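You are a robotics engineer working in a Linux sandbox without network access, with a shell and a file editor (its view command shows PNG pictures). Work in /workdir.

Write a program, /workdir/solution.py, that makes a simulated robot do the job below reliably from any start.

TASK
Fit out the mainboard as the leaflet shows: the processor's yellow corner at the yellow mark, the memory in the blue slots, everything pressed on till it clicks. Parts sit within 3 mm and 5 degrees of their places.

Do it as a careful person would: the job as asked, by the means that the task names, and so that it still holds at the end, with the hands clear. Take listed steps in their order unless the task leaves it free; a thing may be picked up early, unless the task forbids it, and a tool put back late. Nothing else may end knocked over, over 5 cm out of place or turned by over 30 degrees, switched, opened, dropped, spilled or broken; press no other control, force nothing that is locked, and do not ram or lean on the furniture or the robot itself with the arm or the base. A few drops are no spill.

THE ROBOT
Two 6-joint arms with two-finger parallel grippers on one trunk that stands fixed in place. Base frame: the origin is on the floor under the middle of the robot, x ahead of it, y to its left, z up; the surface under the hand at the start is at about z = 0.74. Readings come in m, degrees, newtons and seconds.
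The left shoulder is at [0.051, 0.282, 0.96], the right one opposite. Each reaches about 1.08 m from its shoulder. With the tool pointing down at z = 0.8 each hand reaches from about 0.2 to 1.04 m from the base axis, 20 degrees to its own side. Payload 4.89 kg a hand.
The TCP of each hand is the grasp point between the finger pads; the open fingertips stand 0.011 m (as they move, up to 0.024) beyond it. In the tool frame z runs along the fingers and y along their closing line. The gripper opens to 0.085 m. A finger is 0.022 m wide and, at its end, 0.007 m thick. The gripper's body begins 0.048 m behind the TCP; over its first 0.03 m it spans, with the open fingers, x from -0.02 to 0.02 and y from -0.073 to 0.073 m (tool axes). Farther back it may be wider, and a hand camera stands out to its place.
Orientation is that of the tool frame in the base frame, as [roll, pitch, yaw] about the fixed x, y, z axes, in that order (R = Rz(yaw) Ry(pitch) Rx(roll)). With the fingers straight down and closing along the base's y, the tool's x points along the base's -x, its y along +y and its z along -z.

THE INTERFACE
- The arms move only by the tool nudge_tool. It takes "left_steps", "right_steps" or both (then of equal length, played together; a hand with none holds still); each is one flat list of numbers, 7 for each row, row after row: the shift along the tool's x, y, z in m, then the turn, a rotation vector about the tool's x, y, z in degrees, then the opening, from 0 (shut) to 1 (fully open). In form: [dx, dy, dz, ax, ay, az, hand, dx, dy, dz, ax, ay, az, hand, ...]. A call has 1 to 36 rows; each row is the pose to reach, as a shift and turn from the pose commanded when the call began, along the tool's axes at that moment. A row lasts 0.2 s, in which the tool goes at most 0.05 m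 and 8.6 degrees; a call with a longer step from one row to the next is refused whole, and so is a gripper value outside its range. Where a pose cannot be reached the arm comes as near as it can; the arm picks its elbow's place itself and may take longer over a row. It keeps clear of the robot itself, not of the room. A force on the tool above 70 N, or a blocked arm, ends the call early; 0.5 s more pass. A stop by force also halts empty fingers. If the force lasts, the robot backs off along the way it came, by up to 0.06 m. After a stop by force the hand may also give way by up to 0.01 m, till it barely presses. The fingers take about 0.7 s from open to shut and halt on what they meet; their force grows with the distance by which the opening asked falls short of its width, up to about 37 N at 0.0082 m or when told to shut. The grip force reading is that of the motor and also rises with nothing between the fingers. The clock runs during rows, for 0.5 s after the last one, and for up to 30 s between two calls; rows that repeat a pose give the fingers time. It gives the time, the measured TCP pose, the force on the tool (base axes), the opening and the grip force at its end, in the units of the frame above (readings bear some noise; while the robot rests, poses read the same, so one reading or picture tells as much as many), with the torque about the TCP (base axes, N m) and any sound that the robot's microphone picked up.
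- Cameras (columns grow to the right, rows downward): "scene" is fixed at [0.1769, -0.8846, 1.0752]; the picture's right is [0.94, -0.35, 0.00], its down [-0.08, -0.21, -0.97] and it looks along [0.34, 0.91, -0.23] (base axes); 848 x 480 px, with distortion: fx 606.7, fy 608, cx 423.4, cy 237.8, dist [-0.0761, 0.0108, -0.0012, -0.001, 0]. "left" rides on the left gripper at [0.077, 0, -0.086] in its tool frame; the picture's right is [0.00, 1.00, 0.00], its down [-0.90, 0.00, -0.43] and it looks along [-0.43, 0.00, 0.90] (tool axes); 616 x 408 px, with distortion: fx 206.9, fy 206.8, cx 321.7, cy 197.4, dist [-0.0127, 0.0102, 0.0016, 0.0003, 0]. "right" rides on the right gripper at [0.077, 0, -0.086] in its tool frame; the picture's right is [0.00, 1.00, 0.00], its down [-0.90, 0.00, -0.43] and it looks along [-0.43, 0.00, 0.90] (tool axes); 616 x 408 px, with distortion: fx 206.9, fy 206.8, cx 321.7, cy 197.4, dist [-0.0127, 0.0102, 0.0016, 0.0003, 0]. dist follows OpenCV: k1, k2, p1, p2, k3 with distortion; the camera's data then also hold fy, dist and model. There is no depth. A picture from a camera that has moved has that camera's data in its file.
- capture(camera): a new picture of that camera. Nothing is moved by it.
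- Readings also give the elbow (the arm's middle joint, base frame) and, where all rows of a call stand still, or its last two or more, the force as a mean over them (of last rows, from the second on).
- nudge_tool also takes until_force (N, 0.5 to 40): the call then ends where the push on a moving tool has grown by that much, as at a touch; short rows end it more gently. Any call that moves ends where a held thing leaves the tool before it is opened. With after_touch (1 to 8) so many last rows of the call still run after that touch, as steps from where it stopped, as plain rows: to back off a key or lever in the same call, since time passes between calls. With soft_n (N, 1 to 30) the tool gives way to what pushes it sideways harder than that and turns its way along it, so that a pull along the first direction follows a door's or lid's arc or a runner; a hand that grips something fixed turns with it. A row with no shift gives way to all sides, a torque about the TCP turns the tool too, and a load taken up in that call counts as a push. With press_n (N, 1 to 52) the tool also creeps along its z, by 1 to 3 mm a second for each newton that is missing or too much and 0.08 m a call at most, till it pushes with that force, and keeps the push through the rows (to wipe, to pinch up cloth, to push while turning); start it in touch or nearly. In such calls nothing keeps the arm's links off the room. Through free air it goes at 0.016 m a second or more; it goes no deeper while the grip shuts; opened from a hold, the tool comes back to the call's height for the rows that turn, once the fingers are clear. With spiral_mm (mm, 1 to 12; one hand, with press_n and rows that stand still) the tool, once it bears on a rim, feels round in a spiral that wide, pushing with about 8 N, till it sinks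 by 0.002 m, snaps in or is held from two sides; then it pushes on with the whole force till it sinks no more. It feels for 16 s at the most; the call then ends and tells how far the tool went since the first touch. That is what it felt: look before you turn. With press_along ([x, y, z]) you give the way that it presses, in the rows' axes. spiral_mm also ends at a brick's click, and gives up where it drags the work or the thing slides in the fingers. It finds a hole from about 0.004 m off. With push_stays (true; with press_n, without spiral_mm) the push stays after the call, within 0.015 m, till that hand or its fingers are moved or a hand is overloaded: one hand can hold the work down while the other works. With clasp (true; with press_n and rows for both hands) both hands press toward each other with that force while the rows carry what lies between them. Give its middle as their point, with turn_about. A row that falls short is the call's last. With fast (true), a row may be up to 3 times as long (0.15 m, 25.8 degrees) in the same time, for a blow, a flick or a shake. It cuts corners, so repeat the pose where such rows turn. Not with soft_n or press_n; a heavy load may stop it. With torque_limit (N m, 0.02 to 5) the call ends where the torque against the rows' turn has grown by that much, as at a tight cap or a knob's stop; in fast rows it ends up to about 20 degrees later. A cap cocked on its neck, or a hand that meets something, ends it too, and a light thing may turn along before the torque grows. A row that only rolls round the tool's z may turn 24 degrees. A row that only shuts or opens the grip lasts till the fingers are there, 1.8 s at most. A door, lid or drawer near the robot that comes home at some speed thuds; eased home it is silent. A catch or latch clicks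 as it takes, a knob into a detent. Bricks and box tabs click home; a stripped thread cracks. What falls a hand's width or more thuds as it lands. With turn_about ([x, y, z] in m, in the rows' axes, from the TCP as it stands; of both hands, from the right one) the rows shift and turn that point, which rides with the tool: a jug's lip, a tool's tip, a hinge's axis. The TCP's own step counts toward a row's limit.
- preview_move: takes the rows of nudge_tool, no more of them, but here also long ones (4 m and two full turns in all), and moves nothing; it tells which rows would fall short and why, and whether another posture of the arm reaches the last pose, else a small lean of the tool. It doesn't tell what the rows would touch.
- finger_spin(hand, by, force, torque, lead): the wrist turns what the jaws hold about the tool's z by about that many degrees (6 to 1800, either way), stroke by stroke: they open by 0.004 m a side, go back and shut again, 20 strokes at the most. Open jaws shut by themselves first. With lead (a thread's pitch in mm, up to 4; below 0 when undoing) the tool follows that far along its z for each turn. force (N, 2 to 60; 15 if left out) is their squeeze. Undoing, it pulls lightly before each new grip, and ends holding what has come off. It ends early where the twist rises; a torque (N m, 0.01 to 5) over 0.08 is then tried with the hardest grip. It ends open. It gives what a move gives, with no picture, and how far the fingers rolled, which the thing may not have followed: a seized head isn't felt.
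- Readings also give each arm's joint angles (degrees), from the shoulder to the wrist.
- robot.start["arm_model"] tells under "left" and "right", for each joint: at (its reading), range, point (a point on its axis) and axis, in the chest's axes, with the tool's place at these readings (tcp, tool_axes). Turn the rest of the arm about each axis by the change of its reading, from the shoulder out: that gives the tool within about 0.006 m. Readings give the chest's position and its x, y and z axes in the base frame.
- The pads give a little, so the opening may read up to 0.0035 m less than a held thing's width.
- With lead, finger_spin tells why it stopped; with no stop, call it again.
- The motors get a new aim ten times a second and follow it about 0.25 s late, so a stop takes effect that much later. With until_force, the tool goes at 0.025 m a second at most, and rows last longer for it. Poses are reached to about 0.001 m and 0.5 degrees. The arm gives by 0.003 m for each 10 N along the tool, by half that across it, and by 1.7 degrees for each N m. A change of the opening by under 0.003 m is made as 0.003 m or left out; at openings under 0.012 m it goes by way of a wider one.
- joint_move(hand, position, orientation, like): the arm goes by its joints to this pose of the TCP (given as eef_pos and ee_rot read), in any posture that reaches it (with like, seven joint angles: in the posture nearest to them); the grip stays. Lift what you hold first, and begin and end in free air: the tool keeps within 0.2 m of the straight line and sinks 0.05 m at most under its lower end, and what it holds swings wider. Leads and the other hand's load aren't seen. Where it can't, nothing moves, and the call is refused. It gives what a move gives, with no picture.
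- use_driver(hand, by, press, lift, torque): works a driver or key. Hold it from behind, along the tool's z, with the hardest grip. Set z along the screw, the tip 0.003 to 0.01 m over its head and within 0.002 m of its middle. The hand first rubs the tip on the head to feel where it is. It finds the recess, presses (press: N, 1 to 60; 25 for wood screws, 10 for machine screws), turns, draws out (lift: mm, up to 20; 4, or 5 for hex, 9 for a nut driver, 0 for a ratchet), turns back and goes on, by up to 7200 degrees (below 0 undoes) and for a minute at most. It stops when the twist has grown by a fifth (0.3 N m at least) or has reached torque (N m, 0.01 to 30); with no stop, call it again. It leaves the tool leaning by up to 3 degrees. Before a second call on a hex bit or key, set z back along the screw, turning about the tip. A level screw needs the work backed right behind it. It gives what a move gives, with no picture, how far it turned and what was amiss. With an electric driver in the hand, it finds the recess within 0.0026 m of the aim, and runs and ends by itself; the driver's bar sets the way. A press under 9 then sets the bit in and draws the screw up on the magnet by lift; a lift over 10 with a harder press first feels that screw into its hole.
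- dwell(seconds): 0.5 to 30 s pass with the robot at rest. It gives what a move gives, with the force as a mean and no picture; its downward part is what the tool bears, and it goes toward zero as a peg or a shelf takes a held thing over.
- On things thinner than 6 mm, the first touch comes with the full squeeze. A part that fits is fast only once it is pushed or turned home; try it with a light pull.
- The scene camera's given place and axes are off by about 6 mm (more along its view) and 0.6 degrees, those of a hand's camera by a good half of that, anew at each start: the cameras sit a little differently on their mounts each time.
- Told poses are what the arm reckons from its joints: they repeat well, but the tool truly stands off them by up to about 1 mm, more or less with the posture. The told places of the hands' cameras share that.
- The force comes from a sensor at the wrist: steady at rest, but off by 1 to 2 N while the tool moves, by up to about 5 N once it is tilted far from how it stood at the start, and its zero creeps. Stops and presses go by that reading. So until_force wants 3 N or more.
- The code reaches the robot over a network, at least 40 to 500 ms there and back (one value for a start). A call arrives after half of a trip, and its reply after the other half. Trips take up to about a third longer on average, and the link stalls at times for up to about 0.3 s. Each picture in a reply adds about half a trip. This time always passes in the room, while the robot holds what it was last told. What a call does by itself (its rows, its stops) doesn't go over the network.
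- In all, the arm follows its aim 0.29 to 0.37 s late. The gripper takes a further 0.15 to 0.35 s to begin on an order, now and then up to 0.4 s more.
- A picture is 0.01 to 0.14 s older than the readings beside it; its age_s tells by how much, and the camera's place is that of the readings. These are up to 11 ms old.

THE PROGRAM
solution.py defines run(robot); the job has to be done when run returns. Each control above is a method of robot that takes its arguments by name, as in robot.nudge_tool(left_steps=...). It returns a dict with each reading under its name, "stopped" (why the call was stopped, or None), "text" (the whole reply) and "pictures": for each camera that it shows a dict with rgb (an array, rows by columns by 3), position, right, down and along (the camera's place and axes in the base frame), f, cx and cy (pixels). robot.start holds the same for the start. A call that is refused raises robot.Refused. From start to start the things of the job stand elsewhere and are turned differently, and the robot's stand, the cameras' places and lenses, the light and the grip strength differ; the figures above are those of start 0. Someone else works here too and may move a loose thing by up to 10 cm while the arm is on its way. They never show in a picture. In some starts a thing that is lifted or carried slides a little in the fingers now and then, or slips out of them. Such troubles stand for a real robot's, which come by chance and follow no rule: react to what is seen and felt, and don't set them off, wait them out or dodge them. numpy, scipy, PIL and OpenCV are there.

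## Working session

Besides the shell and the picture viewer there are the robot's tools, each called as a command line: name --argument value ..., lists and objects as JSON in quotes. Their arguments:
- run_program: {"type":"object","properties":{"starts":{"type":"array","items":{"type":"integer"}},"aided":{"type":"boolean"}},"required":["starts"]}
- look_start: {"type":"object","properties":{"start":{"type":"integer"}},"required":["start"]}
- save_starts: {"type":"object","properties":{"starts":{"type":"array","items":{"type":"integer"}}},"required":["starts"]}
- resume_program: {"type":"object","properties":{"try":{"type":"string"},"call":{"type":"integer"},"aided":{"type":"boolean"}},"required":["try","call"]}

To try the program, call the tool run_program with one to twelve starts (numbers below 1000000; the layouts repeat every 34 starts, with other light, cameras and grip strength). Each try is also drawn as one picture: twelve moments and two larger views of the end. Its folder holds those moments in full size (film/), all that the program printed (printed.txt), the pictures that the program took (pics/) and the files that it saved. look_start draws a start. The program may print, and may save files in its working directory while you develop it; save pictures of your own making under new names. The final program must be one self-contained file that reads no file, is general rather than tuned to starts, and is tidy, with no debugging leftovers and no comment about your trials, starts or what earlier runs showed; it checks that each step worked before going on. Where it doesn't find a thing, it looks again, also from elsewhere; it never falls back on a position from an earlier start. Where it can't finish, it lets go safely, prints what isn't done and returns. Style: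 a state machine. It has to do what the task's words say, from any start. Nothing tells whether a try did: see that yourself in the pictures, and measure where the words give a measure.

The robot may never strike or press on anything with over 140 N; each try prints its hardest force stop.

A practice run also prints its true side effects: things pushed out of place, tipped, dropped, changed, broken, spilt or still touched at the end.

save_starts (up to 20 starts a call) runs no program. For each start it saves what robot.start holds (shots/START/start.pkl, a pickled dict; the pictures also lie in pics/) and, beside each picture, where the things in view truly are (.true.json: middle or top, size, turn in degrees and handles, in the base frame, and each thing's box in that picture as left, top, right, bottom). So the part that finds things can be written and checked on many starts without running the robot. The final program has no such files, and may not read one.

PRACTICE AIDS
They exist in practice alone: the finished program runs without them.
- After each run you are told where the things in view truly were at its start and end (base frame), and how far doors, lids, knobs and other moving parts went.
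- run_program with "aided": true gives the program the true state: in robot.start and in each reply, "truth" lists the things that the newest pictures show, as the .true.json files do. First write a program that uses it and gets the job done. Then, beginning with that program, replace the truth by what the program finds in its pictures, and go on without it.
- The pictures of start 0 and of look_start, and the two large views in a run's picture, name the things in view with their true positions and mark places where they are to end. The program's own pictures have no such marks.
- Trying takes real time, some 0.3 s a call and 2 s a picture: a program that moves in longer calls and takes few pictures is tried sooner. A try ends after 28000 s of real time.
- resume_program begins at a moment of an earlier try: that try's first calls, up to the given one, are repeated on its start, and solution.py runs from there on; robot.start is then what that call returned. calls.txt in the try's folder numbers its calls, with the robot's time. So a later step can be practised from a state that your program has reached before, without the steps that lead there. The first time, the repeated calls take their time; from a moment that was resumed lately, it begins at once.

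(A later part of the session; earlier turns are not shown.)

```bash
cd /workdir/dev; cat src/b1_models.py; cat trace.py sab.py build.py
```

```text
# ----------------------------------------------------------------------------------- models

CORNERS = list(product((1, -1), (1, -1)))
BOARD_HEIGHT = 19.6
SOCKET_X = 35

# The board's frame lies in the middle of its top face, with the ports toward +y.
BOARD = Shape(
    box(122, 122, (-1.6, 0), 'green'), box(137, 137, (-BOARD_HEIGHT, -9.6), 'metal'),
    box(about(SOCKET_X, 21.5), 21.5, (0, 2.9), 'black'),
    box(about(SOCKET_X, 16.5), 16.5, (0, 3), 'gold'),
    *[box(about(112 * i, 7), about(125 * j, 8), (-9.6, 3), 'red') for i, j in CORNERS],
    *[box(about(SOCKET_X + 39.5 * i, 7.5), about(39.5 * j, 7.5), (0, 13), 'black')
      for i, j in CORNERS],
    *[box(about(42, 68), about(y, 4), (0, 7), 'blue') for y in (-91, -72, 72, 91)],
    *[box(about(42, 68), about(y, 4), (0, 7), 'black') for y in (-81.5, -62.5, 62.5, 81.5)],
    *[box(about(42 + 70 * i, 2), about(77 * j, 18), (0, 13), 'white') for i, j in CORNERS],
    box(about(-50, 4.5), about(32, 46.5), (0, 11), 'black'),
    box(about(-92, 4.5), about(66, 14.5), (0, 11), 'white'),
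    box(about(-104, 5.5), about(18, 10.5), (0, 7), 'red'),
    box(about(-78, 20.7), about(-84, 20.7), (0, 6), 'plain'),
    box(about(104, 9.7), 52, (0, 6), 'plain'), box((86, 93), 40, (0, 8), 'black'),
    box((18, 70), (-118, -108), (0, 13), 'plain'),
    box((-7, 15), (102, 122), (0, 31.6), 'plain'), box((22, 74), (102, 122), (0, 27.6), 'plain'),
    box((81, 111), (102, 122), (0, 15.6), 'plain'),
    drum(12.5, (0, 3.5), 'black', -100, -22, sides=8),
    *[drum(3.5, (0, 8), 'metal', x, y, sides=4) for x, y in [
        (-110, 47), (-69, -48), (-37, -30), (-37, -41), (-64, 89), (-64, 99), (-92, -113),
        (-51, -112), (-40, -112)]])


def leaflet_patch(corners, depths, tone):
    flat = prism(corners, depths, tone, axis=X)
    return flat._replace(corners=carry(shift(z=5) @ turn('y', 29), flat.corners))


LEAFLET = Shape(leaflet_patch([(-219, 0), (219, 0), (226, 312), (-226, 312)], (-5, 9), 'light'),
                box((2, 180), 216, (0, 3), 'light'))
# The leaflet's lowest row of pictures, by which it is recognised.
LEAFLET_FOOT = Shape(
    leaflet_patch([(-216, 0), (110, 0), (110, 96), (-216, 96)], (0, 6), 'light'),
    leaflet_patch([(74, 31), (45, 86), (-26, 66), (1, 10)], (-0.2, 0), 'dark'),
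    leaflet_patch([(-93, 9), (-93, 79), (-166, 79), (-166, 9)], (-0.2, 0), 'dark'))

# A grip pinches its frame's origin along the frame's y, with the fingertips `depth` beyond it.
Grip = namedtuple('Grip', 'frame width depth')
CROSSWISE = turn('z', 90)
FLATWISE = turn('x', 90)


@dataclass(eq=False)
class Kind:
    """A sort of part; its frame lies at its foot and, once it is seated, parallel to the board's."""

    name: str
    shape: Shape
    seats: list              # where the parts of this kind go, in the board's frame
    grips: list              # the best first
    quality: float           # the least quality of a fit by which it counts as seen
    rim: float               # height over the seat at which it meets the seat's rim
    catch: float             # height at which it rests, or is let go, once it has entered
    symmetry: int = 1        # how many turns about z leave it the same
    lookalikes: int = 1      # how many turns leave it the same but for marks and fins
    reversible: bool = False  # whether it has the same outline upside down
    fins: float = 0.0        # the pitch of the fins that run along its x, if it has any
    badge: tuple = None      # a line along one of its sides, the first half of which is light
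    aliases: tuple = (shift(),)    # shifts under which it looks much the same
    stands: bool = True      # whether it stands upright on the bare table
    clicks: bool = True
    sunken: bool = False     # whether its seat leaves no room for the fingers
    slack: float = 8.0       # how much wider the fingers open to let it go
    push_at: tuple = ((0, 0),)
    leaning: Shape = None    # what is seen of it when it leans steeply and mirrors the ground

    @cached_property
    def turns(self):
        return np.array([turn('z', 360 * k / self.symmetry) for k in range(self.symmetry)])

    def guise(self, pose):
        """The shape by which it is recognised in a pose, and that shape's pose."""
        if self.leaning and 0.15 < abs(pose[Z, Z]) < 0.8:
            return self.leaning, pose @ turn('z', np.degrees(np.arctan2(-pose[Z, X], pose[Z, Y])))
        return self.shape, pose


PROCESSOR = Kind(
    'processor',
    Shape(box(18.75, 18.75, (0, 1.2), 'green'), box(16, 16, (1.2, 4.4), 'metal'),
          prism([(-15.6, 15.6), (-15.6, 6), (-6, 15.6)], (4.4, 4.45), 'gold')),
    seats=[(SOCKET_X, 0, 3)],
    grips=[Grip(shift(z=0.6) @ way, 37.5, 5) for way in (shift(), CROSSWISE)]
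    + [Grip(shift(z=2.8) @ way, 32, 1.2) for way in (shift(), CROSSWISE)],
    quality=0.33, rim=6, catch=7, lookalikes=4, clicks=False, sunken=True)

PROCESSOR_SINK = Kind(
    'processor heat sink',
    Shape(drum(16, (0, 3), 'red', sides=8), box(44, 44, (3, 6), 'grey'),
          box(29, 29, (6, 31.8), 'metal'), box(29, 29, (31.8, 32), 'plain'),
          *[drum(2.4, (2.9, 6.1), 'dark', 37.5 * i, 37.5 * j, sides=8) for i, j in CORNERS],
          *[box(about(25 * i, 3.2), about(25 * j, 3.2), (32, 33), 'black') for i, j in CORNERS]),
    seats=[(SOCKET_X, 0, 7.4)],
    grips=[Grip(shift(z=22) @ way, 58, 10) for way in (shift(), CROSSWISE)],
    quality=0.36, rim=6, catch=0, symmetry=2, lookalikes=4, fins=3, clicks=False, slack=14)

PIN = Kind(
    'push pin',
    Shape(drum(1.7, (1, 12.3), 'light', sides=10), drum(4.2, (12.3, 25), 'black', sides=14),
          drum(6, (25, 35.6), 'black')),
    seats=[(SOCKET_X + 37.5 * i, 37.5 * j, 0.9) for i, j in CORNERS],
    grips=[Grip(shift(z=30.5), 12, 7.5), Grip(shift(z=16), 8.4, 3.5),
           Grip(shift(z=18) @ FLATWISE, 35.5, 3)],
    quality=0.36, rim=13, catch=9, symmetry=24, stands=False)

FAN = Kind(
    'cooler fan',
    Shape(prism([(30, 27.5), (27.5, 30), (-27.5, 30), (-30, 27.5), (-30, -27.5), (-27.5, -30),
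                 (27.5, -30), (30, -27.5)], (0, 15), 'dark'),
          drum(10.3, (15, 15.05), 'purple'),
          *[drum(2.2, (-0.05, 15.05), 'black', 25 * i, 25 * j, sides=10) for i, j in CORNERS]),
    seats=[(SOCKET_X, 0, 39.4)],
    grips=[Grip(shift(z=7.5) @ way, 60, 5.5) for way in (shift(), CROSSWISE)],
    quality=0.36, rim=5, catch=3, lookalikes=4, reversible=True, slack=14,
    badge=((-30, -21, 7.5), (-30, 21, 7.5)))

SQUARE_SINK = Kind(
    'square heat sink', Shape(box(17.5, 17.9, (0, 18), 'gold')),
    seats=[(-78, -84, 2.5)],
    grips=[Grip(shift(z=12), 36, 6), Grip(shift(z=12) @ CROSSWISE, 35, 6)],
    quality=0.26, rim=4, catch=1.5, symmetry=2, lookalikes=4, reversible=True, fins=3.85)

NARROW_SINK = Kind(
    'narrow heat sink', Shape(box(7, 22, (0, 24), 'blue')),
    seats=[(104, -27, 2.5), (104, 27, 2.5)],
    grips=[Grip(shift(z=17) @ CROSSWISE, 14, 6), Grip(shift(z=14), 44, 5),
           Grip(shift(z=12) @ FLATWISE, 24, 4)],
    quality=0.26, rim=4, catch=1.5, symmetry=2, reversible=True, fins=3.9, slack=6)

MEMORY = Kind(
    'memory stick',
    Shape(box(66.7, 0.65, (3.5, 31.25), 'green'), box(66.7, 0.65, (0, 3.5), 'gold'),
          *[box(about(side * (13.7 + 14.2 * k), 5.6), 1.8, (9.5, 22.5), 'black')
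            for side in (-1, 1) for k in range(4)],
          box((-56, -15), (-1.9, -1.8), (10.5, 21.5), 'light')),
    seats=[(42, y, 2.5) for y in (-72, -91, 72, 91)],
    grips=[Grip(shift(x, 0, 27.5), 3.4, 3.4) for x in (0, -54, 54)]
    + [Grip(shift(x, 0, 15.6) @ FLATWISE, 31.25, 3) for x in (-28, 28, 0, -54, 54)],
    quality=0.26, rim=11, catch=6, lookalikes=2, stands=False, slack=3,
    push_at=((0, 0), (-45, 0), (45, 0)), badge=((-54, -1.9, 16), (54, -1.9, 16)),
    aliases=(shift(), shift(-14.2), shift(14.2)))

MODULE = Kind(
    'security module',
    Shape(box(0.8, 9, (9, 28), 'green'), box(3, 7.75, (0, 9), 'black'),
          box((-2.3, -0.8), 5, (13, 22), 'black'), box((0.8, 2.3), 5, (13, 22), 'black')),
    seats=[(-104, 18, 2.3)],
    grips=[Grip(shift(z=22), 18, 8), Grip(shift(z=25) @ CROSSWISE, 1.6, 2.5),
           Grip(shift(z=4.5), 15.5, 2.5), Grip(shift(z=14) @ FLATWISE, 28, 2.5)],
    quality=0.28, rim=5, catch=2, stands=False, slack=6)

COIN = Kind(
    'coin cell', Shape(drum(10, (0.1, 3.1), 'plain'), drum(9.7, (0, 3.2), 'metal')),
    seats=[(-100, -22, 3.5)], grips=[Grip(shift(z=1.6), 20, 5.5)],
    quality=0.48, rim=5, catch=6, symmetry=24, reversible=True, sunken=True, slack=6,
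    leaning=Shape(prism([spot(turn('z', angle), (10, 0, 0))[:2] for angle in range(26, 155, 16)],
                        (0.1, 3.1), 'light'), drum(9.8, (0, 3.2), 'plain')))


def bracket(y):
    return [box((-14, 1.5), (y, y + 1), (8, 80), 'metal'), box((-14, 1.5), (y, y + 11), (79, 80), 'metal')]


NETWORK_CARD = Kind(
    'network card',
    Shape(box(0.8, (-27.7, 49.3), (8, 55.5), 'blue'), box(0.8, 10, (0, 8), 'gold'),
          box((-6.8, -0.8), (-7.7, 11.8), (8, 28.5), 'black'),
          box((-14, -0.8), (30.3, 49.3), (8, 24.5), 'metal'), *bracket(49.3)),
    seats=[(-92, 66, 3.2)],
    grips=[Grip(shift(0, 6, 46) @ CROSSWISE, 1.6, 9),
           Grip(shift(0, 28, 31.5) @ CROSSWISE @ FLATWISE, 47, 4),
           Grip(shift(0, -22, 31.5) @ CROSSWISE @ FLATWISE, 47, 4),
           Grip(shift(0, 0, 27.75) @ CROSSWISE @ FLATWISE, 55.5, 4), Grip(shift(0, 11.3, 36), 78, 4)],
    quality=0.24, rim=8.5, catch=3, stands=False, slack=11)

VIDEO_CARD = Kind(
    'video card',
    Shape(box(0.8, (-61.3, 84), (8, 63), 'red'), box(0.8, 42, (0, 8), 'gold'),
          box((-12.5, -0.8), (-44, 40), (8.5, 57.5), 'black'),
          box((-10, -0.8), (73, 84), (20.5, 55), 'metal'), *bracket(84)),
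    seats=[(-50, 32, 3.2)],
    grips=[Grip(shift(-5.8, 2, 50) @ CROSSWISE, 13.2, 11)]
    + [Grip(shift(0, y, 31.5) @ CROSSWISE @ FLATWISE, 63, 4) for y in (-28, 3, 34)],
    quality=0.24, rim=8.5, catch=3, stands=False, slack=10, push_at=((0, 0), (0, -35), (0, 35)))

# The leaflet's order.
KINDS = [PROCESSOR, PROCESSOR_SINK, PIN, FAN, SQUARE_SINK, NARROW_SINK, MEMORY, MODULE, COIN,
         NETWORK_CARD, VIDEO_CARD]


@dataclass(eq=False)
class Rack:
    """A holder on the table, and the places in it at which it offers parts."""

    shape: Shape
    stock: list

    @cached_property
    def stocked(self):
        parts = [part._replace(corners=part.corners + place)
                 for kind, place in self.stock for part in kind.shape.prisms]
        return Shape(*self.shape.prisms, *parts)


RACKS = [
    Rack(Shape(box(25, 55, (0, 3), 'dark'), box(12, about(24, 12), (3, 14), 'dark'),
               drum(6, (3, 14), 'dark', 0, -36, sides=10)),
         [(PROCESSOR, (0, 24, 14)), (COIN, (0, -36, 14))]),
    Rack(Shape(box(78, 18, (0, 16.5), 'white')), [(PIN, (x, 0, 4)) for x in (60, 20, -20, -60)]),
    Rack(Shape(box(78, 70, (0, 12), 'white')), [(MEMORY, (0, y, 4)) for y in (-56, -20, 16, 52)]),
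    Rack(Shape(box(55, 85, (0, 12), 'white')),
         [(MODULE, (-30, -69, 3)), (NETWORK_CARD, (-25, 4, 4)), (VIDEO_CARD, (33, -8, 4))]),
]

import traceback
_F=open('trace.txt','w');JOB=[None]
def T(*a):
    r=BENCH[0].hands[0].robot;print('%4d %6.0f'%(r.n,r.last['time']),*a,file=_F,flush=True)
def B(p):
    b=BENCH[0].board;p=inv(b)@p if b is not None else p
    return '[%.1f %.1f %.1f y%.1f t%.1f]'%(*spot(p),yaw_of(p),tilt_of(p))
def _desc(s):
    if s is None or s.pose is None: return '-'
    at=s.pose@s.grasp.hold;return '%s(w%.1f o%.0f y%.0f t%.0f c%.1f+%.1f)'%(s.hand.side[0],s.grasp.width,s.opening,yaw_of(at),tilt_of(at),s.cost,s.grasp.cost)
def _truth(J):
    if not J.part: return ''
    r=BENCH[0].hands[0].robot;L=[t for t in r.last.get('truth') or [] if J.part.kind.name in t['name']]
    if not L: return ''
    t=min(L,key=lambda t:norm(np.array(t['centre'])*1e3-J.part.middle))
    return 'truth-mine %s yaw %.1f tilt %.1f'%(np.array(t['centre'])*1e3-J.part.middle,t['yaw']+90,t['tilt'])
def _wrap_state(name):
    f=getattr(Job,name)
    def g(J):
        JOB[0]=J;TAG[0]=name;c=_t.process_time();T('==',name,J.part.kind.name if J.part else '')
        try: return f(J)
        except Exception as e:
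            T('!!',repr(e),'' if isinstance(e,Setback) else traceback.format_exc(),[B(h.pose) for h in J.bench.hands]);raise
        finally:
            if name!='choose': T('   end cpu %.1f'%(_t.process_time()-c),B(J.part.pose) if J.part else '',_truth(J))
    setattr(Job,name,g)
for _s in State:
    if _s is not State.DONE: _wrap_state(_s.name.lower())
def _wrap(owner,name,say):
    f=getattr(owner,name) if owner else globals()[name]
    def g(*a,**k):
        r=f(*a,**k);s=say(r,*a,**k)
        if s: T('  ',name,s)
        return r
    if owner: setattr(owner,name,g)
    else: globals()[name]=g
import sys as _sys
_wrap(None,'plan_route',lambda r,*a,**k:'NONE' if not r else _desc(r.start)+('=>' if r.final else '->')+_desc(r.goal)+(' taker '+_desc(r.taker) if r.taker else ''))
_wrap(None,'plan_fetch',lambda r,*a,**k:'' if _sys._getframe(2).f_code.co_name!='pick' else 'NONE' if not r else _desc(r.start))
_wrap(None,'search',lambda r,*a,**k:' '.join('%s q%.2f'%(B(f.pose),f.quality) for f in r[:1]) or 'nothing')
_wrap(None,'refine',lambda r,sh,p,*a,**k:'%s q%.2f moved %.1f %.1f'%(B(r.pose),r.quality,*apart(r.pose,p,sh.middle)) if _sys._getframe(2).f_code.co_name in ('aim','push_home') else '')
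_wrap(None,'calibrate',lambda r,*a,**k:'mount %s board %s'%(step_between(np.eye(4),r[0])*[1,1,1,57.3,57.3,57.3],spot(r[1])))
_wrap(None,'register',lambda r,v,b:'%s'%(spot(r@b)-spot(b)))
_wrap(Hand,'feel',lambda r,h,d,f,*a,**k:'%s %.0f %gN -> %s %s F%s w%.1f clicks %d'%(h.side[0],d,f,r,B(h.pose),h.force,h.width,h.clicks))
_wrap(Hand,'grip',lambda r,h,o:'%s %.1f -> %.1f F%s'%(h.side[0],o,h.width,h.force))
_wrap(None,'fit_in_hand',lambda r,k,h,p,v:'change %s q%.2f'%(step_between(inv(h)@k.guise(h@p)[1],inv(h)@r.pose,k.shape.middle)*[1,1,1,57.3,57.3,57.3],r.quality))
_wrap(Job,'fit_at',lambda r,J,g,v:'%s q%.2f moved %.1f %.1f'%(B(r.pose),r.quality,*apart(r.pose,g,J.part.kind.shape.middle)))
_wrap(Hand,'draw',lambda r,h,*a,**k:'%s %s w%.1f'%(r,B(h.pose),h.width))
_wrap(Hand,'rub',lambda r,h,*a,**k:'%s %s %s'%(a,B(h.pose),h.stopped))
_wrap(Changes,'weighed',lambda r,c,sh,f:'%.2f'%r.quality if _sys._getframe(2).f_code.co_name=='search' and 'self' in _sys._getframe(2).f_locals else '')
_fin=Job.finish
def _finish(J):
    if J.todo and J.part and SKIP:
        print('SKIP',J.part.kind.name);T('SKIP')
        if J.part.holder:
            try: J.lay_down()
            except Exception: return _fin(J)
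        J.part.seated=True;J.todo.pop(0);return State.CHOOSE
    return _fin(J)
Job.finish=_finish;SKIP=True;Job.PATIENCE=5
_print=print
def print(*a,**k):
    if k or a[0] in('CRASH','calls'): return _print(*a,**k)
    T('PRINT',*a)
def run(robot):
    J=Job(Spy(robot))
    if 'PRE' in globals(): PRE(J)
    try: J.run()
    except Exception as e: print('CRASH',repr(e))
    r=J.bench.hands[0].robot;print('calls',r.n,'time',r.last['time'])
# dev only: lets parts fall on their way, to practise the recoveries
SAB={'done':set(),'count':None};SHARE=0.42
_play=Hand.play
def _splay(h,poses,**k):
    J=JOB[0]
    if h.load and TAG[0]=='insert' and id(h.load) not in SAB['done']:
        if 'rng' not in SAB: SAB['rng']=np.random.default_rng(int(J.bench.board[0,3]*1e4))
        r=SAB['rng'];far=norm((spot(poses[-1])-spot(h.pose))[:2])>30
        if far or r.random()<0.6:
            SAB['done'].add(id(h.load))
            if r.random()<SHARE:
                n=int(r.integers(1,len(poses)*(0.8 if far else 1)+1));rows=[];tool=inv(h.pose@UPRIGHT);P=(list(poses)+[poses[-1]]*3)[:n+3]
                for i,pose in enumerate(P):
                    s=step_between(np.eye(4),tool@pose@UPRIGHT);rows+=[*s[:3]/1000,*np.degrees(s[3:]),0 if i<n-2 else (h.width+3)/SPAN]
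                h.read(h.robot.nudge_tool(**{h.side+'_steps':list(map(float,rows))}));T('   SABOTAGE',B(h.pose))
                return _play(h,[h.pose]*3)
    return _play(h,poses,**k)
Hand.play=_splay
import sys,glob
src=''.join(open(f).read() for f in sorted(glob.glob('/workdir/dev/src/*.py')))
src=src.rstrip()+'\n'
open('/workdir/dev/core.py','w').write(src)
if len(sys.argv)>1:
    extra=''.join('\n\n'+open('/workdir/dev/'+f).read() for f in sys.argv[1:] if f!='final')
    open('/workdir/solution.py','w').write(src+extra)
```

```bash
cd /workdir/dev; python3 st.py 021; cat rg; cat viz.py
```

```text
021_start105 946 cpu61:lpi(slip)lFpMiu sink154:lpi(stands)Miu squ315:lpi(slip)lpi21 mem409:lpi(slip)lFpR(slid)lpMHMi21 mem581:lpi(slip)lpi21 sec620:lpi(slip)lFpi21 coi710:lpi(slip)lFpR(slid)lFpiu22
021_start124 226 cpu61:lFpMi(slip)lFpLlpMH(short)(short)(short)(short)(short)SKIP!L(short)L(short)
021_start128 1309 pin119:lpi(slip)lFpMi21 pin209:lpi(slip)lFpMi21 pin296:lpi(slip)lFpMLlpMiu22 nar497:lp(stuck)lp(slip)lp(slip)lp(slip)lpMi(slip)lFpSKIP! mem679:lpi(slip)lFpM(slip)lFpMHMi21 mem834:lpi(slip)lFpR(slid)lFpR(slid)lpMHMi21 coi1070:lpi(slip)lFpiu22 vid1189:lpi(slip)lFpMHMi14
021_start130 1123 sink92:lpi(slip)lFpMiu pin187:lpi(slip)lFpMi21 pin297:lpi(slip)lpi21 pin337:lpi(slip)lFpMi(stands)Miu(noclick)lFp(closed)lFpR(slid)lFpR(slid)SKIP! fan695:lpi(slip)lpi28 squ746:lpi(slip)lFpi21 nar847:lpi(slip)lpi28
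021_start131 1195 cpu62:lpi(slip)lFp(noway)lp(noway)lp(noway)lpMiu sink173:lpi(slip)lpiu pin246:lpi(slip)lFpMi21 pin335:lpi(slip)lFpMHMi21 pin439:lpi(slip)lpi21 nar531:lpi(slip)lpi21 nar573:lpi(slip)lpi21 mem612:lpi(slip)lFpR(slid)lpLlpMH(slip)lFpMHMi21 mem819:lpi(slip)lFpMHMi21 coi989:lpi(slip)lFpiu(noclick)lu(noclick)lu(beside)lp(closed)lp(closed)SKIP! net1145:l(Setback('stopped in row 4 (right hand): the force on the )lpi9
021_start132 1382 cpu61:lpi(slip)lFp(closed)lp(closed)lp(closed)lpMiu(beside)lu pin246:lpi(slip)lpi21 pin317:lpi(slip)lFpMiu22 pin408:lpi(slip)lFpLlpMi21 fan511:lp(gone)lFpi21 squ593:lpMi(slip)lFpMi21 nar706:lpi(slip)lpi21 mem746:lpi(stands)Mi21 mem791:lpi(slip)lFpR(slid)lpR(slid)lFpR(slid)lpR(slid)lFpR(slid)SKIP! mem986:lpi(stands)Mi(stands)Mi(stands)Mi(stands)Mi(stands)Mi(stands)SKIP!L vid1271:lp(slip)lFpMHMi9
021_start133 866 pin150:lpi(slip)lFpMiu22 pin246:lpi(slip)lpi21 squ328:lpi(slip)lpi21 nar369:lp(gone)lFpi21 mem519:lpi(slip)lFpMHMi21 sec650:lpi(slip)lFpLlpMHMi14 net811:lpi(short)Mi9
021_start135 1401 cpu61:lpi(slip)lFpiu pin176:lpi(slip)lFpLlpMi28 pin381:lpi(slip)lFpMiu22 squ615:lpi(slip)lFpi21 nar692:lpi(slip)lpi21 mem756:lpi(slip)lpi21 mem800:lpi(slip)lpi28 sec891:lpi(slip)lFpLlpLlpLlFpMHMi21 coi1100:lpi(slip)lFpiu(noclick)lu(noclick)lu(beside)lp(closed)lp(closed)SKIP! net1258:l(Setback('stopped in row 4 (right hand): the force on the )lpi9 vid1285:lpi(slip)lFpMHMi9
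#!/bin/bash
# rg run_start from to [extra exclude]
awk -v a=$2 -v b=$3 '$1>=a && $1<=b' ../runs/$1/trace.txt | grep -vE "register|PRINT|feel . 45 20|== recover|${4:-XXX}" | sed -E "s/\) \['\[.*/)/" | ./sh
import pickle,glob,json,os
from core import *
np.set_printoptions(precision=2,suppress=True,linewidth=200)
def pic(f):
    p=json.load(open(f[:-4]+'.json'));p['rgb']=cv2.imread(f)[:,:,::-1].copy();return p
class Run:
    def __init__(s,d):
        d=sorted(glob.glob(f'/workdir/runs/{d}'+('' if '_' in d else '*')))[0];s.d=d
        s.log=pickle.load(open(d+'/log.pkl','rb'))
        F=sorted([f for f in glob.glob(d+'/pics/*.png') if int(os.path.basename(f).split('_')[0])>0],key=lambda f:int(os.path.basename(f).split('_')[0]))
        F=F[len(F)-len(s.log):] if len(F)>len(s.log) else F
        s.name=d.split('start')[-1]
        s.e={int(os.path.basename(f).split('_')[0]):(f,l) for f,l in zip(F,s.log)};s.c={};s.ids=list(s.e)
    def __getitem__(s,i):
        if i not in s.c:
            f,l=s.e[i];v=View(pic(f),l['pose'].copy(),l['gains'],[Body(gripper(round(min(w,85))),p) for p,w in l['hands']]);v.l=l;v.i=i;s.c[i]=v
        return s.c[i]
    def tag(s,t,side=None): return [s[i] for i in s.ids if s.e[i][1]['tag']==t and side in(None,s.e[i][1]['side'])]
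def runs(p): return [Run(os.path.basename(d)) for d in sorted(glob.glob(f'/workdir/runs/{p}_*'),key=lambda d:int(d.split('start')[-1]))]
SHAPES=[BOARD,LEAFLET]+[r.shape for r in RACKS]
import time
def draw(v,bodies,at=None,half=None,size=450,col=(255,0,255),raw=False,blockers=()):
    if at is None: c=v.size/2;hx,hy=v.size/2
    else: c=v.project(np.array([at]))[0];hx=hy=half/v.grain(at)
    k=size/2/hx;M=np.array([[k,0,k*(hx-c[0])],[0,k,k*(hy-c[1])]])
    im=cv2.warpAffine(v.rgb,M,(size,int(2*hy*k)),flags=cv2.INTER_CUBIC);im=np.ascontiguousarray((255*np.clip(im/255,0,1)**.75).astype(np.uint8))
    for b in bodies:
        eye=spot(inv(b.pose),v.eye)
        if (b.shape.tones==TONE['other']).all() or raw:
            P,T,A,B=b.shape.edges;s=P-eye;P=P[np.sum(s*A,1)*np.sum(s*B,1)<0]
            P=P[b.shape.cast(eye,P)[0]>norm(P-eye,axis=1)-.5]
        else:
            P=b.shape.outline(eye,0.5).points;P=P[~hidden(v.eye,carry(b.pose,P),[*v.hands,*blockers])]
        P=carry(b.pose,P);P=P[carry(inv(v.pose),P)[:,2]>5]
        for u in v.project(P)@M[:,:2].T+M[:,2]:
            if abs(u).max()<5000: cv2.circle(im,tuple(np.round(u*16).astype(int)),12,col,-1,cv2.LINE_AA,4)
    cv2.putText(im,str(getattr(v,'i','')),(3,14),0,.5,(255,255,0),1)
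    return im
def sheet(ims,cols):
    H=max(i.shape[0] for i in ims);W=max(i.shape[1] for i in ims)
    ims=[cv2.copyMakeBorder(i,0,H-i.shape[0],0,W-i.shape[1],0) for i in ims]
    while len(ims)%cols: ims.append(ims[0]*0)
    cv2.imwrite('/tmp/m.png',np.vstack([np.hstack(ims[i:i+cols]) for i in range(0,len(ims),cols)])[:,:,::-1])
def plane(v,T,u,w,k=6,tick=5):
    """rectified picture of the xy plane of frame T (x right, y up) with ticks"""
    a,b=np.meshgrid(np.arange(u[0],u[1],1/k),np.arange(w[1],w[0],-1/k))
    uv=v.project(carry(T,np.c_[a.ravel(),b.ravel(),a.ravel()*0])).reshape(*a.shape,2).astype(np.float32)
    im=np.ascontiguousarray((255*np.clip(cv2.remap(v.rgb,uv,None,cv2.INTER_CUBIC)/255,0,1)**.7).astype(np.uint8))
    xs=[x for x in range(int(u[0]),int(u[1])) if x%tick==0];ys=[y for y in range(int(w[0]),int(w[1])) if y%tick==0]
    for x in xs:
        for y in ys: cv2.circle(im,(round((x-u[0])*k),round((w[1]-y)*k)),1 if x%(2*tick)==0 and y%(2*tick)==0 else 0,(255,0,255),-1)
        if x%(2*tick)==0: cv2.putText(im,str(x),(int((x-u[0])*k)-8,10),0,.35,(255,255,0),1)
    for y in ys:
        if y%(2*tick)==0: cv2.putText(im,str(y),(0,int((w[1]-y)*k)+4),0,.35,(255,255,0),1)
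    return im
if os.path.exists('/tmp/m.png'): os.remove('/tmp/m.png')
NAMES={k.name:k for k in KINDS};NAMES['blue network card']=NETWORK_CARD;NAMES['red video card']=VIDEO_CARD
def tpose(t):
    k=NAMES[t['name']];P=turn('z',t['yaw']+90);m=k.shape.middle.copy()
    if k is PROCESSOR_SINK: m[2]=18
    return shift(*(np.array(t['centre'])*1e3-spot(P,m)))@P
def truths(vs):
    T=[]
    for v in vs:
        for t in v.l['truth'] or []:
            if t['name'] in NAMES and not any(t['name']==u['name'] and norm(np.subtract(t['centre'],u['centre']))<.008 for u in T): T.append(t)
    return [(NAMES[t['name']],tpose(t),t['tilt']) for t in T]
RPOS=[(-150,-234),(20,-336),(60,256),(-115,255)]
def tboard(R):
    P=[p for k,p,_ in truths([R[i] for i in R.ids[:2]]) if k is VIDEO_CARD]
    c=[t for i in R.ids[:2] for t in R.e[i][1]['truth'] if t['name']=='red video card'][0]['centre']
    return shift(c[0]*1e3+89,c[1]*1e3-262.8,759.6)
def tfix(R):
    b=tboard(R);return [Body(BOARD,b)]+[Body(r.shape,b@shift(*p,-19.6)) for r,p in zip(RACKS,RPOS)]
def err(k,p,q):
    n=max(k.symmetry,k.lookalikes);d=spot(p,k.shape.middle)-spot(q,k.shape.middle)
    return np.r_[d,tilt_of(p),(yaw_of(p)-yaw_of(q)+180/n)%(360/n)-180/n]
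def cases(p='010'):
    for R in runs(p):
        if not R.tag('survey'): continue
        fx=tfix(R)+[Body(TABLE,shift(z=740))]
        for n,k in NAMES.items():
            vs=R.tag(n if 'card' not in n else 'security module')[:3]
            if not vs or n in('network card','video card'): continue
            T=truths(vs[-1:]);aim=spot(vs[-1].l['hands'][0][0]);c=[t for t in T if t[0] is k]
            if not c: continue
            _,P,tilt=min(c,key=lambda t:norm((spot(t[1])-aim)[:2]))
            if tilt>3 or (k is NARROW_SINK and R.name in('14','32')): continue
            yield R,k,P,vs,fx+[Body(kk.shape,p) for kk,p,_ in T if p is not P]
class Fake:
    start=pickle.load(open('../shots/0/start.pkl','rb'))
def bench_of(R):
    B=Bench(Fake);B.board=tboard(R);B.fixtures=tfix(R);L=pickle.load(open(R.d+'/leaf.pkl','rb'));B.fixtures.append(Body(LEAFLET,shift(*spot(L)[:2],740)@turn('z',yaw_of(L))))
    for r,F in zip(RACKS,B.fixtures[1:]): B.parts+=[Part(k,F.pose@shift(*p)) for k,p in r.stock]
    B.parts+=[Part(k,shift(*spot(p)[:2],740)@turn('z',yaw_of(p))) for k,p,_ in truths(R.tag('survey')) if k in(FAN,PROCESSOR_SINK,NARROW_SINK,SQUARE_SINK)]
    for h in B.hands: h.reading=shift(420,h.outward*480,1000)
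    return B
def desc(s):
    if s is None or s.pose is None: return '-'
    at=s.pose@s.grasp.hold;return '%s(w%.0f o%.0f y%.0f t%.0f c%.1f+%.1f)'%(s.hand.side[0],s.grasp.width,s.opening,yaw_of(at),tilt_of(at),s.cost,s.grasp.cost)
def rdesc(r): return 'NONE' if not r else desc(r.start)+('=>' if r.final else '->')+desc(r.goal)+(' taker '+desc(r.taker) if r.taker else '')
def pairs(R,kind=None):
    """measure pairs: (views, kind, believed pose)"""
    I=[i for i in R.ids if R.e[i][1]['tag']=='measure']
    for a,b in zip(I,I[1:]):
        la,lb=R.e[a][1],R.e[b][1]
        if lb['n']!=la['n']+1: continue
        k,p=[(KINDS[k],p) for k,p,h,s in la['parts'] if h][0]
        if kind in(None,k): yield [R[a],R[b]],k,p
def others_of(l,skip):
    return [Body(TABLE,shift(z=spot(l['board'])[Z]-19.6))]+[Body(SHAPES[s],p) for s,p in l['fixtures']]+[Body(KINDS[k].shape,p) for j,(k,p,h,s) in enumerate(l['parts']) if j!=skip]
def located(R):
    """(ids of 3 locate views, aim id, part index, kind, pose as picked)"""
    for n,i in enumerate(R.ids):
        l=R.e[i][1]
        if l['tag']=='pick' and R.e[R.ids[n-1]][1]['tag']=='locate':
            at=spot(l['hands'][0][0],(0,0,-65))
            j=int(np.argmin([norm(spot(p,KINDS[k].shape.middle)-at)+1e3*s for k,p,h,s in l['parts']]))
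            yield R.ids[n-3:n],i,j,KINDS[l['parts'][j][0]],l['parts'][j][1]


def job_at(l,j):
    """a Job as it stood at a logged view, with part j in work"""
    Fake.Refused=KeyError;J=Job(Fake);b=J.bench;b.board=l['board'];b.table=spot(b.board)[Z]-19.6
    b.fixtures=[Body(SHAPES[s],p) for s,p in l['fixtures']];b.parts=[Part(KINDS[k],p.copy(),None,s) for k,p,h,s in l['parts']]
    for h in b.hands: h.reading=shift(420,h.outward*480,1000)
    J.part=b.parts[j];k=J.part.kind;J.seat=b.board@shift(*k.seats[min(sum(p.seated for p in b.parts if p.kind is k),len(k.seats)-1)]);J.source=J.part.pose
    return J
def Bd(J,p): p=inv(J.bench.board)@p;return '[%.1f %.1f %.1f y%.1f t%.1f]'%(*spot(p,J.part.kind.shape.middle),yaw_of(p),tilt_of(p))
def lost(d,a,b,k):
    R=Run(d);S=R.tag('survey')[:12]
    L=[R[i] for i in R.ids if a<R.e[i][1]['n']<=b][-12:]
    l=L[-1].l;first=[R.e[i][1] for i in R.ids if R.e[i][1]['tag']=='locate'][0]
    j=[j for j,(kk,p,h,s) in enumerate(l['parts']) if KINDS[kk] is k and not s and apart(p,first['parts'][j][1])[0]>20][0]
    gone=[Body(KINDS[kk].shape,p0) for n,((kk,p,h,s),(_,p0,_,_)) in enumerate(zip(l['parts'],first['parts'])) if s or n==j]
    come=[Body(KINDS[kk].shape,p) for kk,p,h,s in l['parts'] if s]
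    return R,L,l,j,Changes(S,L,752,others_of(l,j),gone,come,Body(k.shape,first['parts'][j][1]))
LOST=[('017_start0',927,953,MODULE),('017_start11',183,208,PIN),('017_start13',291,316,PIN),('017_start13',699,725,NARROW_SINK)]
def upto(R,n,c=3): return [R[i] for i in [i for i in R.ids if R.e[i][1]['n']<=n][-c:]]
def tr_of(V,k,near=None):
    T=[t for v in V[::-1] for t in v.l['truth'] or [] if NAMES.get(t['name']) is k]
    t=T[0] if near is None else min(T,key=lambda t:norm(np.array(t['centre'])*1e3-near))
    return np.array(t['centre'])*1e3,t
def idx(l,k,near=None):
    return min([j for j,(kk,p,h,s) in enumerate(l['parts']) if KINDS[kk] is k and not s],key=lambda j:0 if near is None else norm(spot(l['parts'][j][1])-near))
def slides(d):
    """call numbers at which slide_out began"""
    R=Run(d);return R,[(int(l.split()[0]),l.split('slide_out')[1].strip()) for l in open(R.d+'/trace.txt') if '== slide_out' in l]
def changes_at(R,n,j):
    """Changes from the last overview up to call n"""
    ids=[i for i in R.ids if R.e[i][1]['n']<=n];tags=[R.e[i][1]['tag'] for i in ids]
    s=max(a for a in range(1,len(ids)) if tags[a]=='search' and tags[a-1]!='search')
    L=[R[i] for i in R.ids[s:s+12]];l=L[-1].l;first=[R.e[i][1] for i in R.ids if R.e[i][1]['tag']=='locate'][0]
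    gone=[Body(KINDS[kk].shape,p0) for m,((kk,p,h,st),(_,p0,_,_)) in enumerate(zip(l['parts'],first['parts'])) if st or m==j]
    come=[b for b in gone if b.pose[2,3]>750]+[Body(KINDS[kk].shape,p) for kk,p,h,st in l['parts'] if st]
    k=KINDS[l['parts'][j][0]]
    return Changes(R.tag('survey')[:12],L,752,others_of(l,j),gone,come,Body(k.shape,first['parts'][j][1])),s+12
def inwork(R,l,k):
    first=[R.e[i][1] for i in R.ids if R.e[i][1]['tag']=='locate'][0];seat=l['board']@shift(*k.seats[sum(s for kk,p,h,s in l['parts'] if KINDS[kk] is k)])
    return min([j for j,(kk,p,h,s) in enumerate(l['parts']) if KINDS[kk] is k and not s],key=lambda j:norm(spot(first['parts'][j][1],k.shape.middle)-spot(seat)))
import core
def stages(k,V,oth,ch,P,centre,reach):
    shape=k.shape
    f=refine(shape,P,V,oth);f=refine(shape,f.pose,V,oth);P=f.pose
    twins=[Body(shape.wrapping,b.pose) for b in oth if b.shape is shape];M=[v.masked(twins+oth[1:]) for v in V]
    b=V[0].l['board'];m=spot(P,shape.middle)
    print('true',spot(inv(b),m),tilt_of(P),'q %.2f masked %.2f weighed %.2f'%(f.quality,refine(shape,P,M,oth).quality,ch.weighed(shape,f).quality),'clear %.1f'%clearance(Body(shape,P),oth,0),'promising',promising(shape,m[None],M),'novel',ch.novelty(m[None]))
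    sp=max(3.5,shape.radius/7);Q=resting_poses(shape,M,oth,lattice(reach,sp)+centre,attitudes(max(k.symmetry,k.lookalikes),True),ch)
    def near(Q):
        d=norm(spot(Q,shape.middle)-m,axis=1);a=np.min([np.degrees(np.arccos(np.clip((np.sum(Q[:,:3,:3]*(P@turn('z',360*i/max(k.symmetry,k.lookalikes)))[:3,:3],(1,2))-1)/2,-1,1))) for i in range(max(k.symmetry,k.lookalikes))],0);return d,a
    d,a=near(Q);s=rough_scores(shape,Q,M,sp/2);ok=(d<15)&(a<32)
    print(len(Q),'near',ok.sum(),'rank',ok.any() and (s>s[ok].max()).sum(),'score %.3f best %.3f true %.3f'%(s[ok].max() if ok.any() else 0,s.max(),rough_scores(shape,P[None],M,sp/2)[0]))
    Q=distinct(shape,Q,s,30);d,a=near(Q);i=np.argmin(d+a/2);print('top30 %.0f %.0f'%(d[i],a[i]))
    Q,s=climb(shape,Q,M,np.array([sp/2,sp/2,3,.2,.2,.12]));d,a=near(Q);i=np.argmin(d+a/2);print('climbed %.0f %.0f rank %d'%(d[i],a[i],(s>s[i]).sum()),s[i],s.max(),rough_scores(shape,P[None],M,sp/2*.15))
    return P
```

```bash
cd /workdir/dev; ./rg 021_start130 380 560 "" | cut -c1-190 | grep -v "   grip\|register" | head -130
```

```text
394 search [-34.5 -301.3 -12.5 y-8.1 t92.4] q0.71
400 fit_at [-34.1 -301.2 -17.2 y-3.3 t81.5] q0.63 moved 1.2 11.6
400 weighed 0.63
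400 end [-34.1 -301.2 -17.2 y-3.3 t81.5] T [ 0.2 0.5 -0.3] yaw 85.0 tilt 90.0
400 == pick push pin
400 plan_route r(w12.0 o34 y87 t37 c4.1+3.1)=>r(w12.0 o20 y15 t45 c4.2+3.1)
402 refine [-34.0 -301.3 -17.1 y86.7 t81.5] q0.73 moved 0.1 0.0
403 feel r 45 5N -> False [-32.0 -266.4 7.3 y86.5 t36.5] w33.5 c 3
404 grip r 0.0 -> 11.9
405 draw True [-32.1 -266.2 36.9 y86.5 t36.5] w11.9
405 end [-34.1 -301.1 12.5 y86.7 t81.5] T [0.2 0.4 1. ] yaw 85.0 tilt 90.0
405 == measure push pin
412 fit_in_hand change [-0.8 -0.1 1.3 -0.1 7.4 0. ] q0.44
412 plan_route r(w11.9 o20 y15 t52 c5.7+0.0)=>r(w11.9 o20 y15 t52 c5.7+0.0)
412 end [-73.5 -12.7 95.1 y55.1 t52.5] T [-0.1 0.2 -1. ] yaw -20.0 tilt 53.0
412 == insert push pin
419 feel r 30 9N -> True [-21.9 -42.7 40.2 y14.4 t52.4] w11.9 c 3
420 feel r 14 14N -> True [-22.1 -42.6 39.1 y14.5 t52.5] w11.9 c 3
421 feel r 18 21N -> True [-22.2 -42.7 39.0 y14.4 t52.8] w11.9 c 3
422 feel r 22 28N -> True [-22.3 -42.7 38.9 y14.4 t53.1] w11.9 c 3
427 feel r 30 9N -> True [-21.6 -42.5 40.3 y14.7 t53.1] w11.6 c 3
428 feel r 14 14N -> True [-21.3 -42.5 38.9 y14.6 t53.0] w11.6 c 3
429 feel r 17 21N -> True [-21.4 -42.3 38.8 y14.7 t53.0] w11.6 c 3
430 feel r 22 28N -> True [-22.0 -42.5 38.4 y14.6 t54.3] w11.6 c 3
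433 feel r 30 9N -> True [-22.2 -42.6 40.1 y14.5 t52.6] w11.6 c 3
434 feel r 14 14N -> True [-22.3 -42.6 39.1 y14.5 t52.7] w11.6 c 3
435 feel r 18 21N -> True [-22.4 -42.6 38.9 y14.4 t52.9] w11.6 c 3
436 feel r 22 28N -> True [-22.4 -42.8 38.9 y14.9 t52.9] w11.6 c 3
440 feel r 30 9N -> True [-22.1 -42.2 40.5 y15.1 t52.8] w11.6 c 3
441 feel r 14 14N -> True [-22.1 -42.2 39.1 y14.9 t52.6] w11.6 c 3
442 feel r 18 21N -> True [-22.3 -42.2 38.9 y14.8 t53.0] w11.6 c 3
443 feel r 22 28N -> True [-22.1 -42.1 39.0 y15.0 t52.8] w11.6 c 3
446 feel r 30 9N -> True [-21.9 -42.8 40.3 y14.9 t52.8] w11.6 c 3
447 feel r 14 14N -> True [-21.9 -42.9 38.8 y15.0 t52.9] w11.6 c 3
448 feel r 17 21N -> True [-21.6 -42.8 38.6 y15.3 t53.1] w11.6 c 3
449 feel r 22 28N -> True [-21.7 -42.7 38.5 y15.0 t53.3] w11.6 c 3
450 !! Setback('it stands 4.1 mm above its seat') ['[-195.0 470.6 238.9 y0.2 t0.4]', '[-21.1 -42.8 45.5 y15.1 t52.6]']
450 end [-1.8 -37.6 10.3 y15.3 t0.2] T [-0.3 0. -0.3] yaw -63.0 tilt 3.0
451 draw True [-20.9 -43.2 71.3 y15.1 t52.6] w11.6
451 end [-1.6 -38.1 36.1 y15.2 t0.3] T [ 0.5 0.5 -0.1] yaw -63.0 tilt 3.0
451 == measure push pin
457 fit_in_hand change [-0.3 -0.2 0.3 -0.1 2.5 0. ] q0.42
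457 plan_route r(w11.6 o20 y15 t55 c6.2+0.0)=>r(w11.6 o20 y15 t55 c6.2+0.0)
457 end [-74.1 -12.3 95.1 y55.0 t54.6] T [ 0.3 0.5 -0.4] yaw -15.0 tilt 55.0
457 == insert push pin
463 feel r 30 9N -> True [-22.8 -43.1 39.2 y14.7 t55.2] w11.6 c 3
464 feel r 14 14N -> True [-22.7 -43.1 38.7 y14.6 t55.1] w11.6 c 3
465 feel r 18 21N -> True [-22.4 -43.0 38.3 y14.8 t55.2] w11.6 c 3
466 feel r 23 28N -> True [-22.1 -43.1 38.3 y14.6 t55.2] w11.6 c 3
471 feel r 30 9N -> True [-21.3 -43.1 39.1 y14.4 t54.9] w11.6 c 3
472 feel r 14 14N -> True [-21.6 -42.9 38.5 y14.4 t55.1] w11.6 c 3
473 feel r 18 21N -> True [-21.8 -42.8 38.3 y14.9 t55.6] w11.6 c 3
474 feel r 23 28N -> True [-22.1 -43.1 38.1 y14.9 t56.6] w11.6 c 3
477 feel r 30 9N -> True [-23.2 -42.5 45.5 y15.0 t55.4] w11.6 c 3
478 feel r 20 14N -> True [-23.2 -42.6 45.6 y14.8 t55.2] w11.6 c 3
479 feel r 25 21N -> True [-23.1 -42.0 45.1 y14.7 t55.7] w11.6 c 3
480 feel r 29 28N -> True [-20.9 -41.8 39.6 y14.5 t56.8] w11.6 c 3
481 grip r 19.6 -> 19.7
482 end [-2.5 -37.5 0.9 y15.0 t0.0] T [16.3 -4.1 -2. ] yaw -32.0 tilt 90.0
482 == push_home push pin
483 grip r 0.0 -> 0.0
487 feel r 25 5N -> False [-1.8 -37.7 53.9 y-44.6 t0.1] w0.0 c 3
489 feel r 9 22N -> True [-2.1 -37.9 47.4 y-44.6 t0.1] w0.0 c 3
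491 !! Setback('it does not click') ['[-192.5 471.0 240.9 y0.1 t0.3]', '[-2.9 -37.4 104.7 y-45.0 t0.1]']
491 end [-2.5 -37.5 0.9 y15.0 t0.0] T [16.3 -3.1 -2. ] yaw -32.0 tilt 90.0
492 grip r 5.0 -> 5.9
493 end [-2.5 -37.5 0.9 y15.0 t0.0] T [16.3 -3.1 -2. ] yaw -32.0 tilt 90.0
493 == locate push pin
499 fit_at [-7.3 -40.6 0.9 y12.3 t0.0] q0.13 moved 5.7 2.7
499 end [-2.5 -37.5 0.9 y15.0 t0.0] T [16.3 -3.1 -2. ] yaw -32.0 tilt 90.0
499 == search push pin
530 search [92.1 -0.1 1.0 y-8.5 t26.6] q0.11
537 search [29.3 -50.7 19.2 y-138.1 t89.1] q0.41
543 fit_at [29.4 -50.1 16.1 y-145.3 t81.8] q0.38 moved 0.7 11.5
543 weighed 0.30
549 search [29.7 -50.9 18.6 y-95.2 t90.0] q0.42
555 fit_at [29.4 -50.1 16.1 y-93.9 t81.8] q0.38 moved 0.5 8.6
555 weighed 0.30
```

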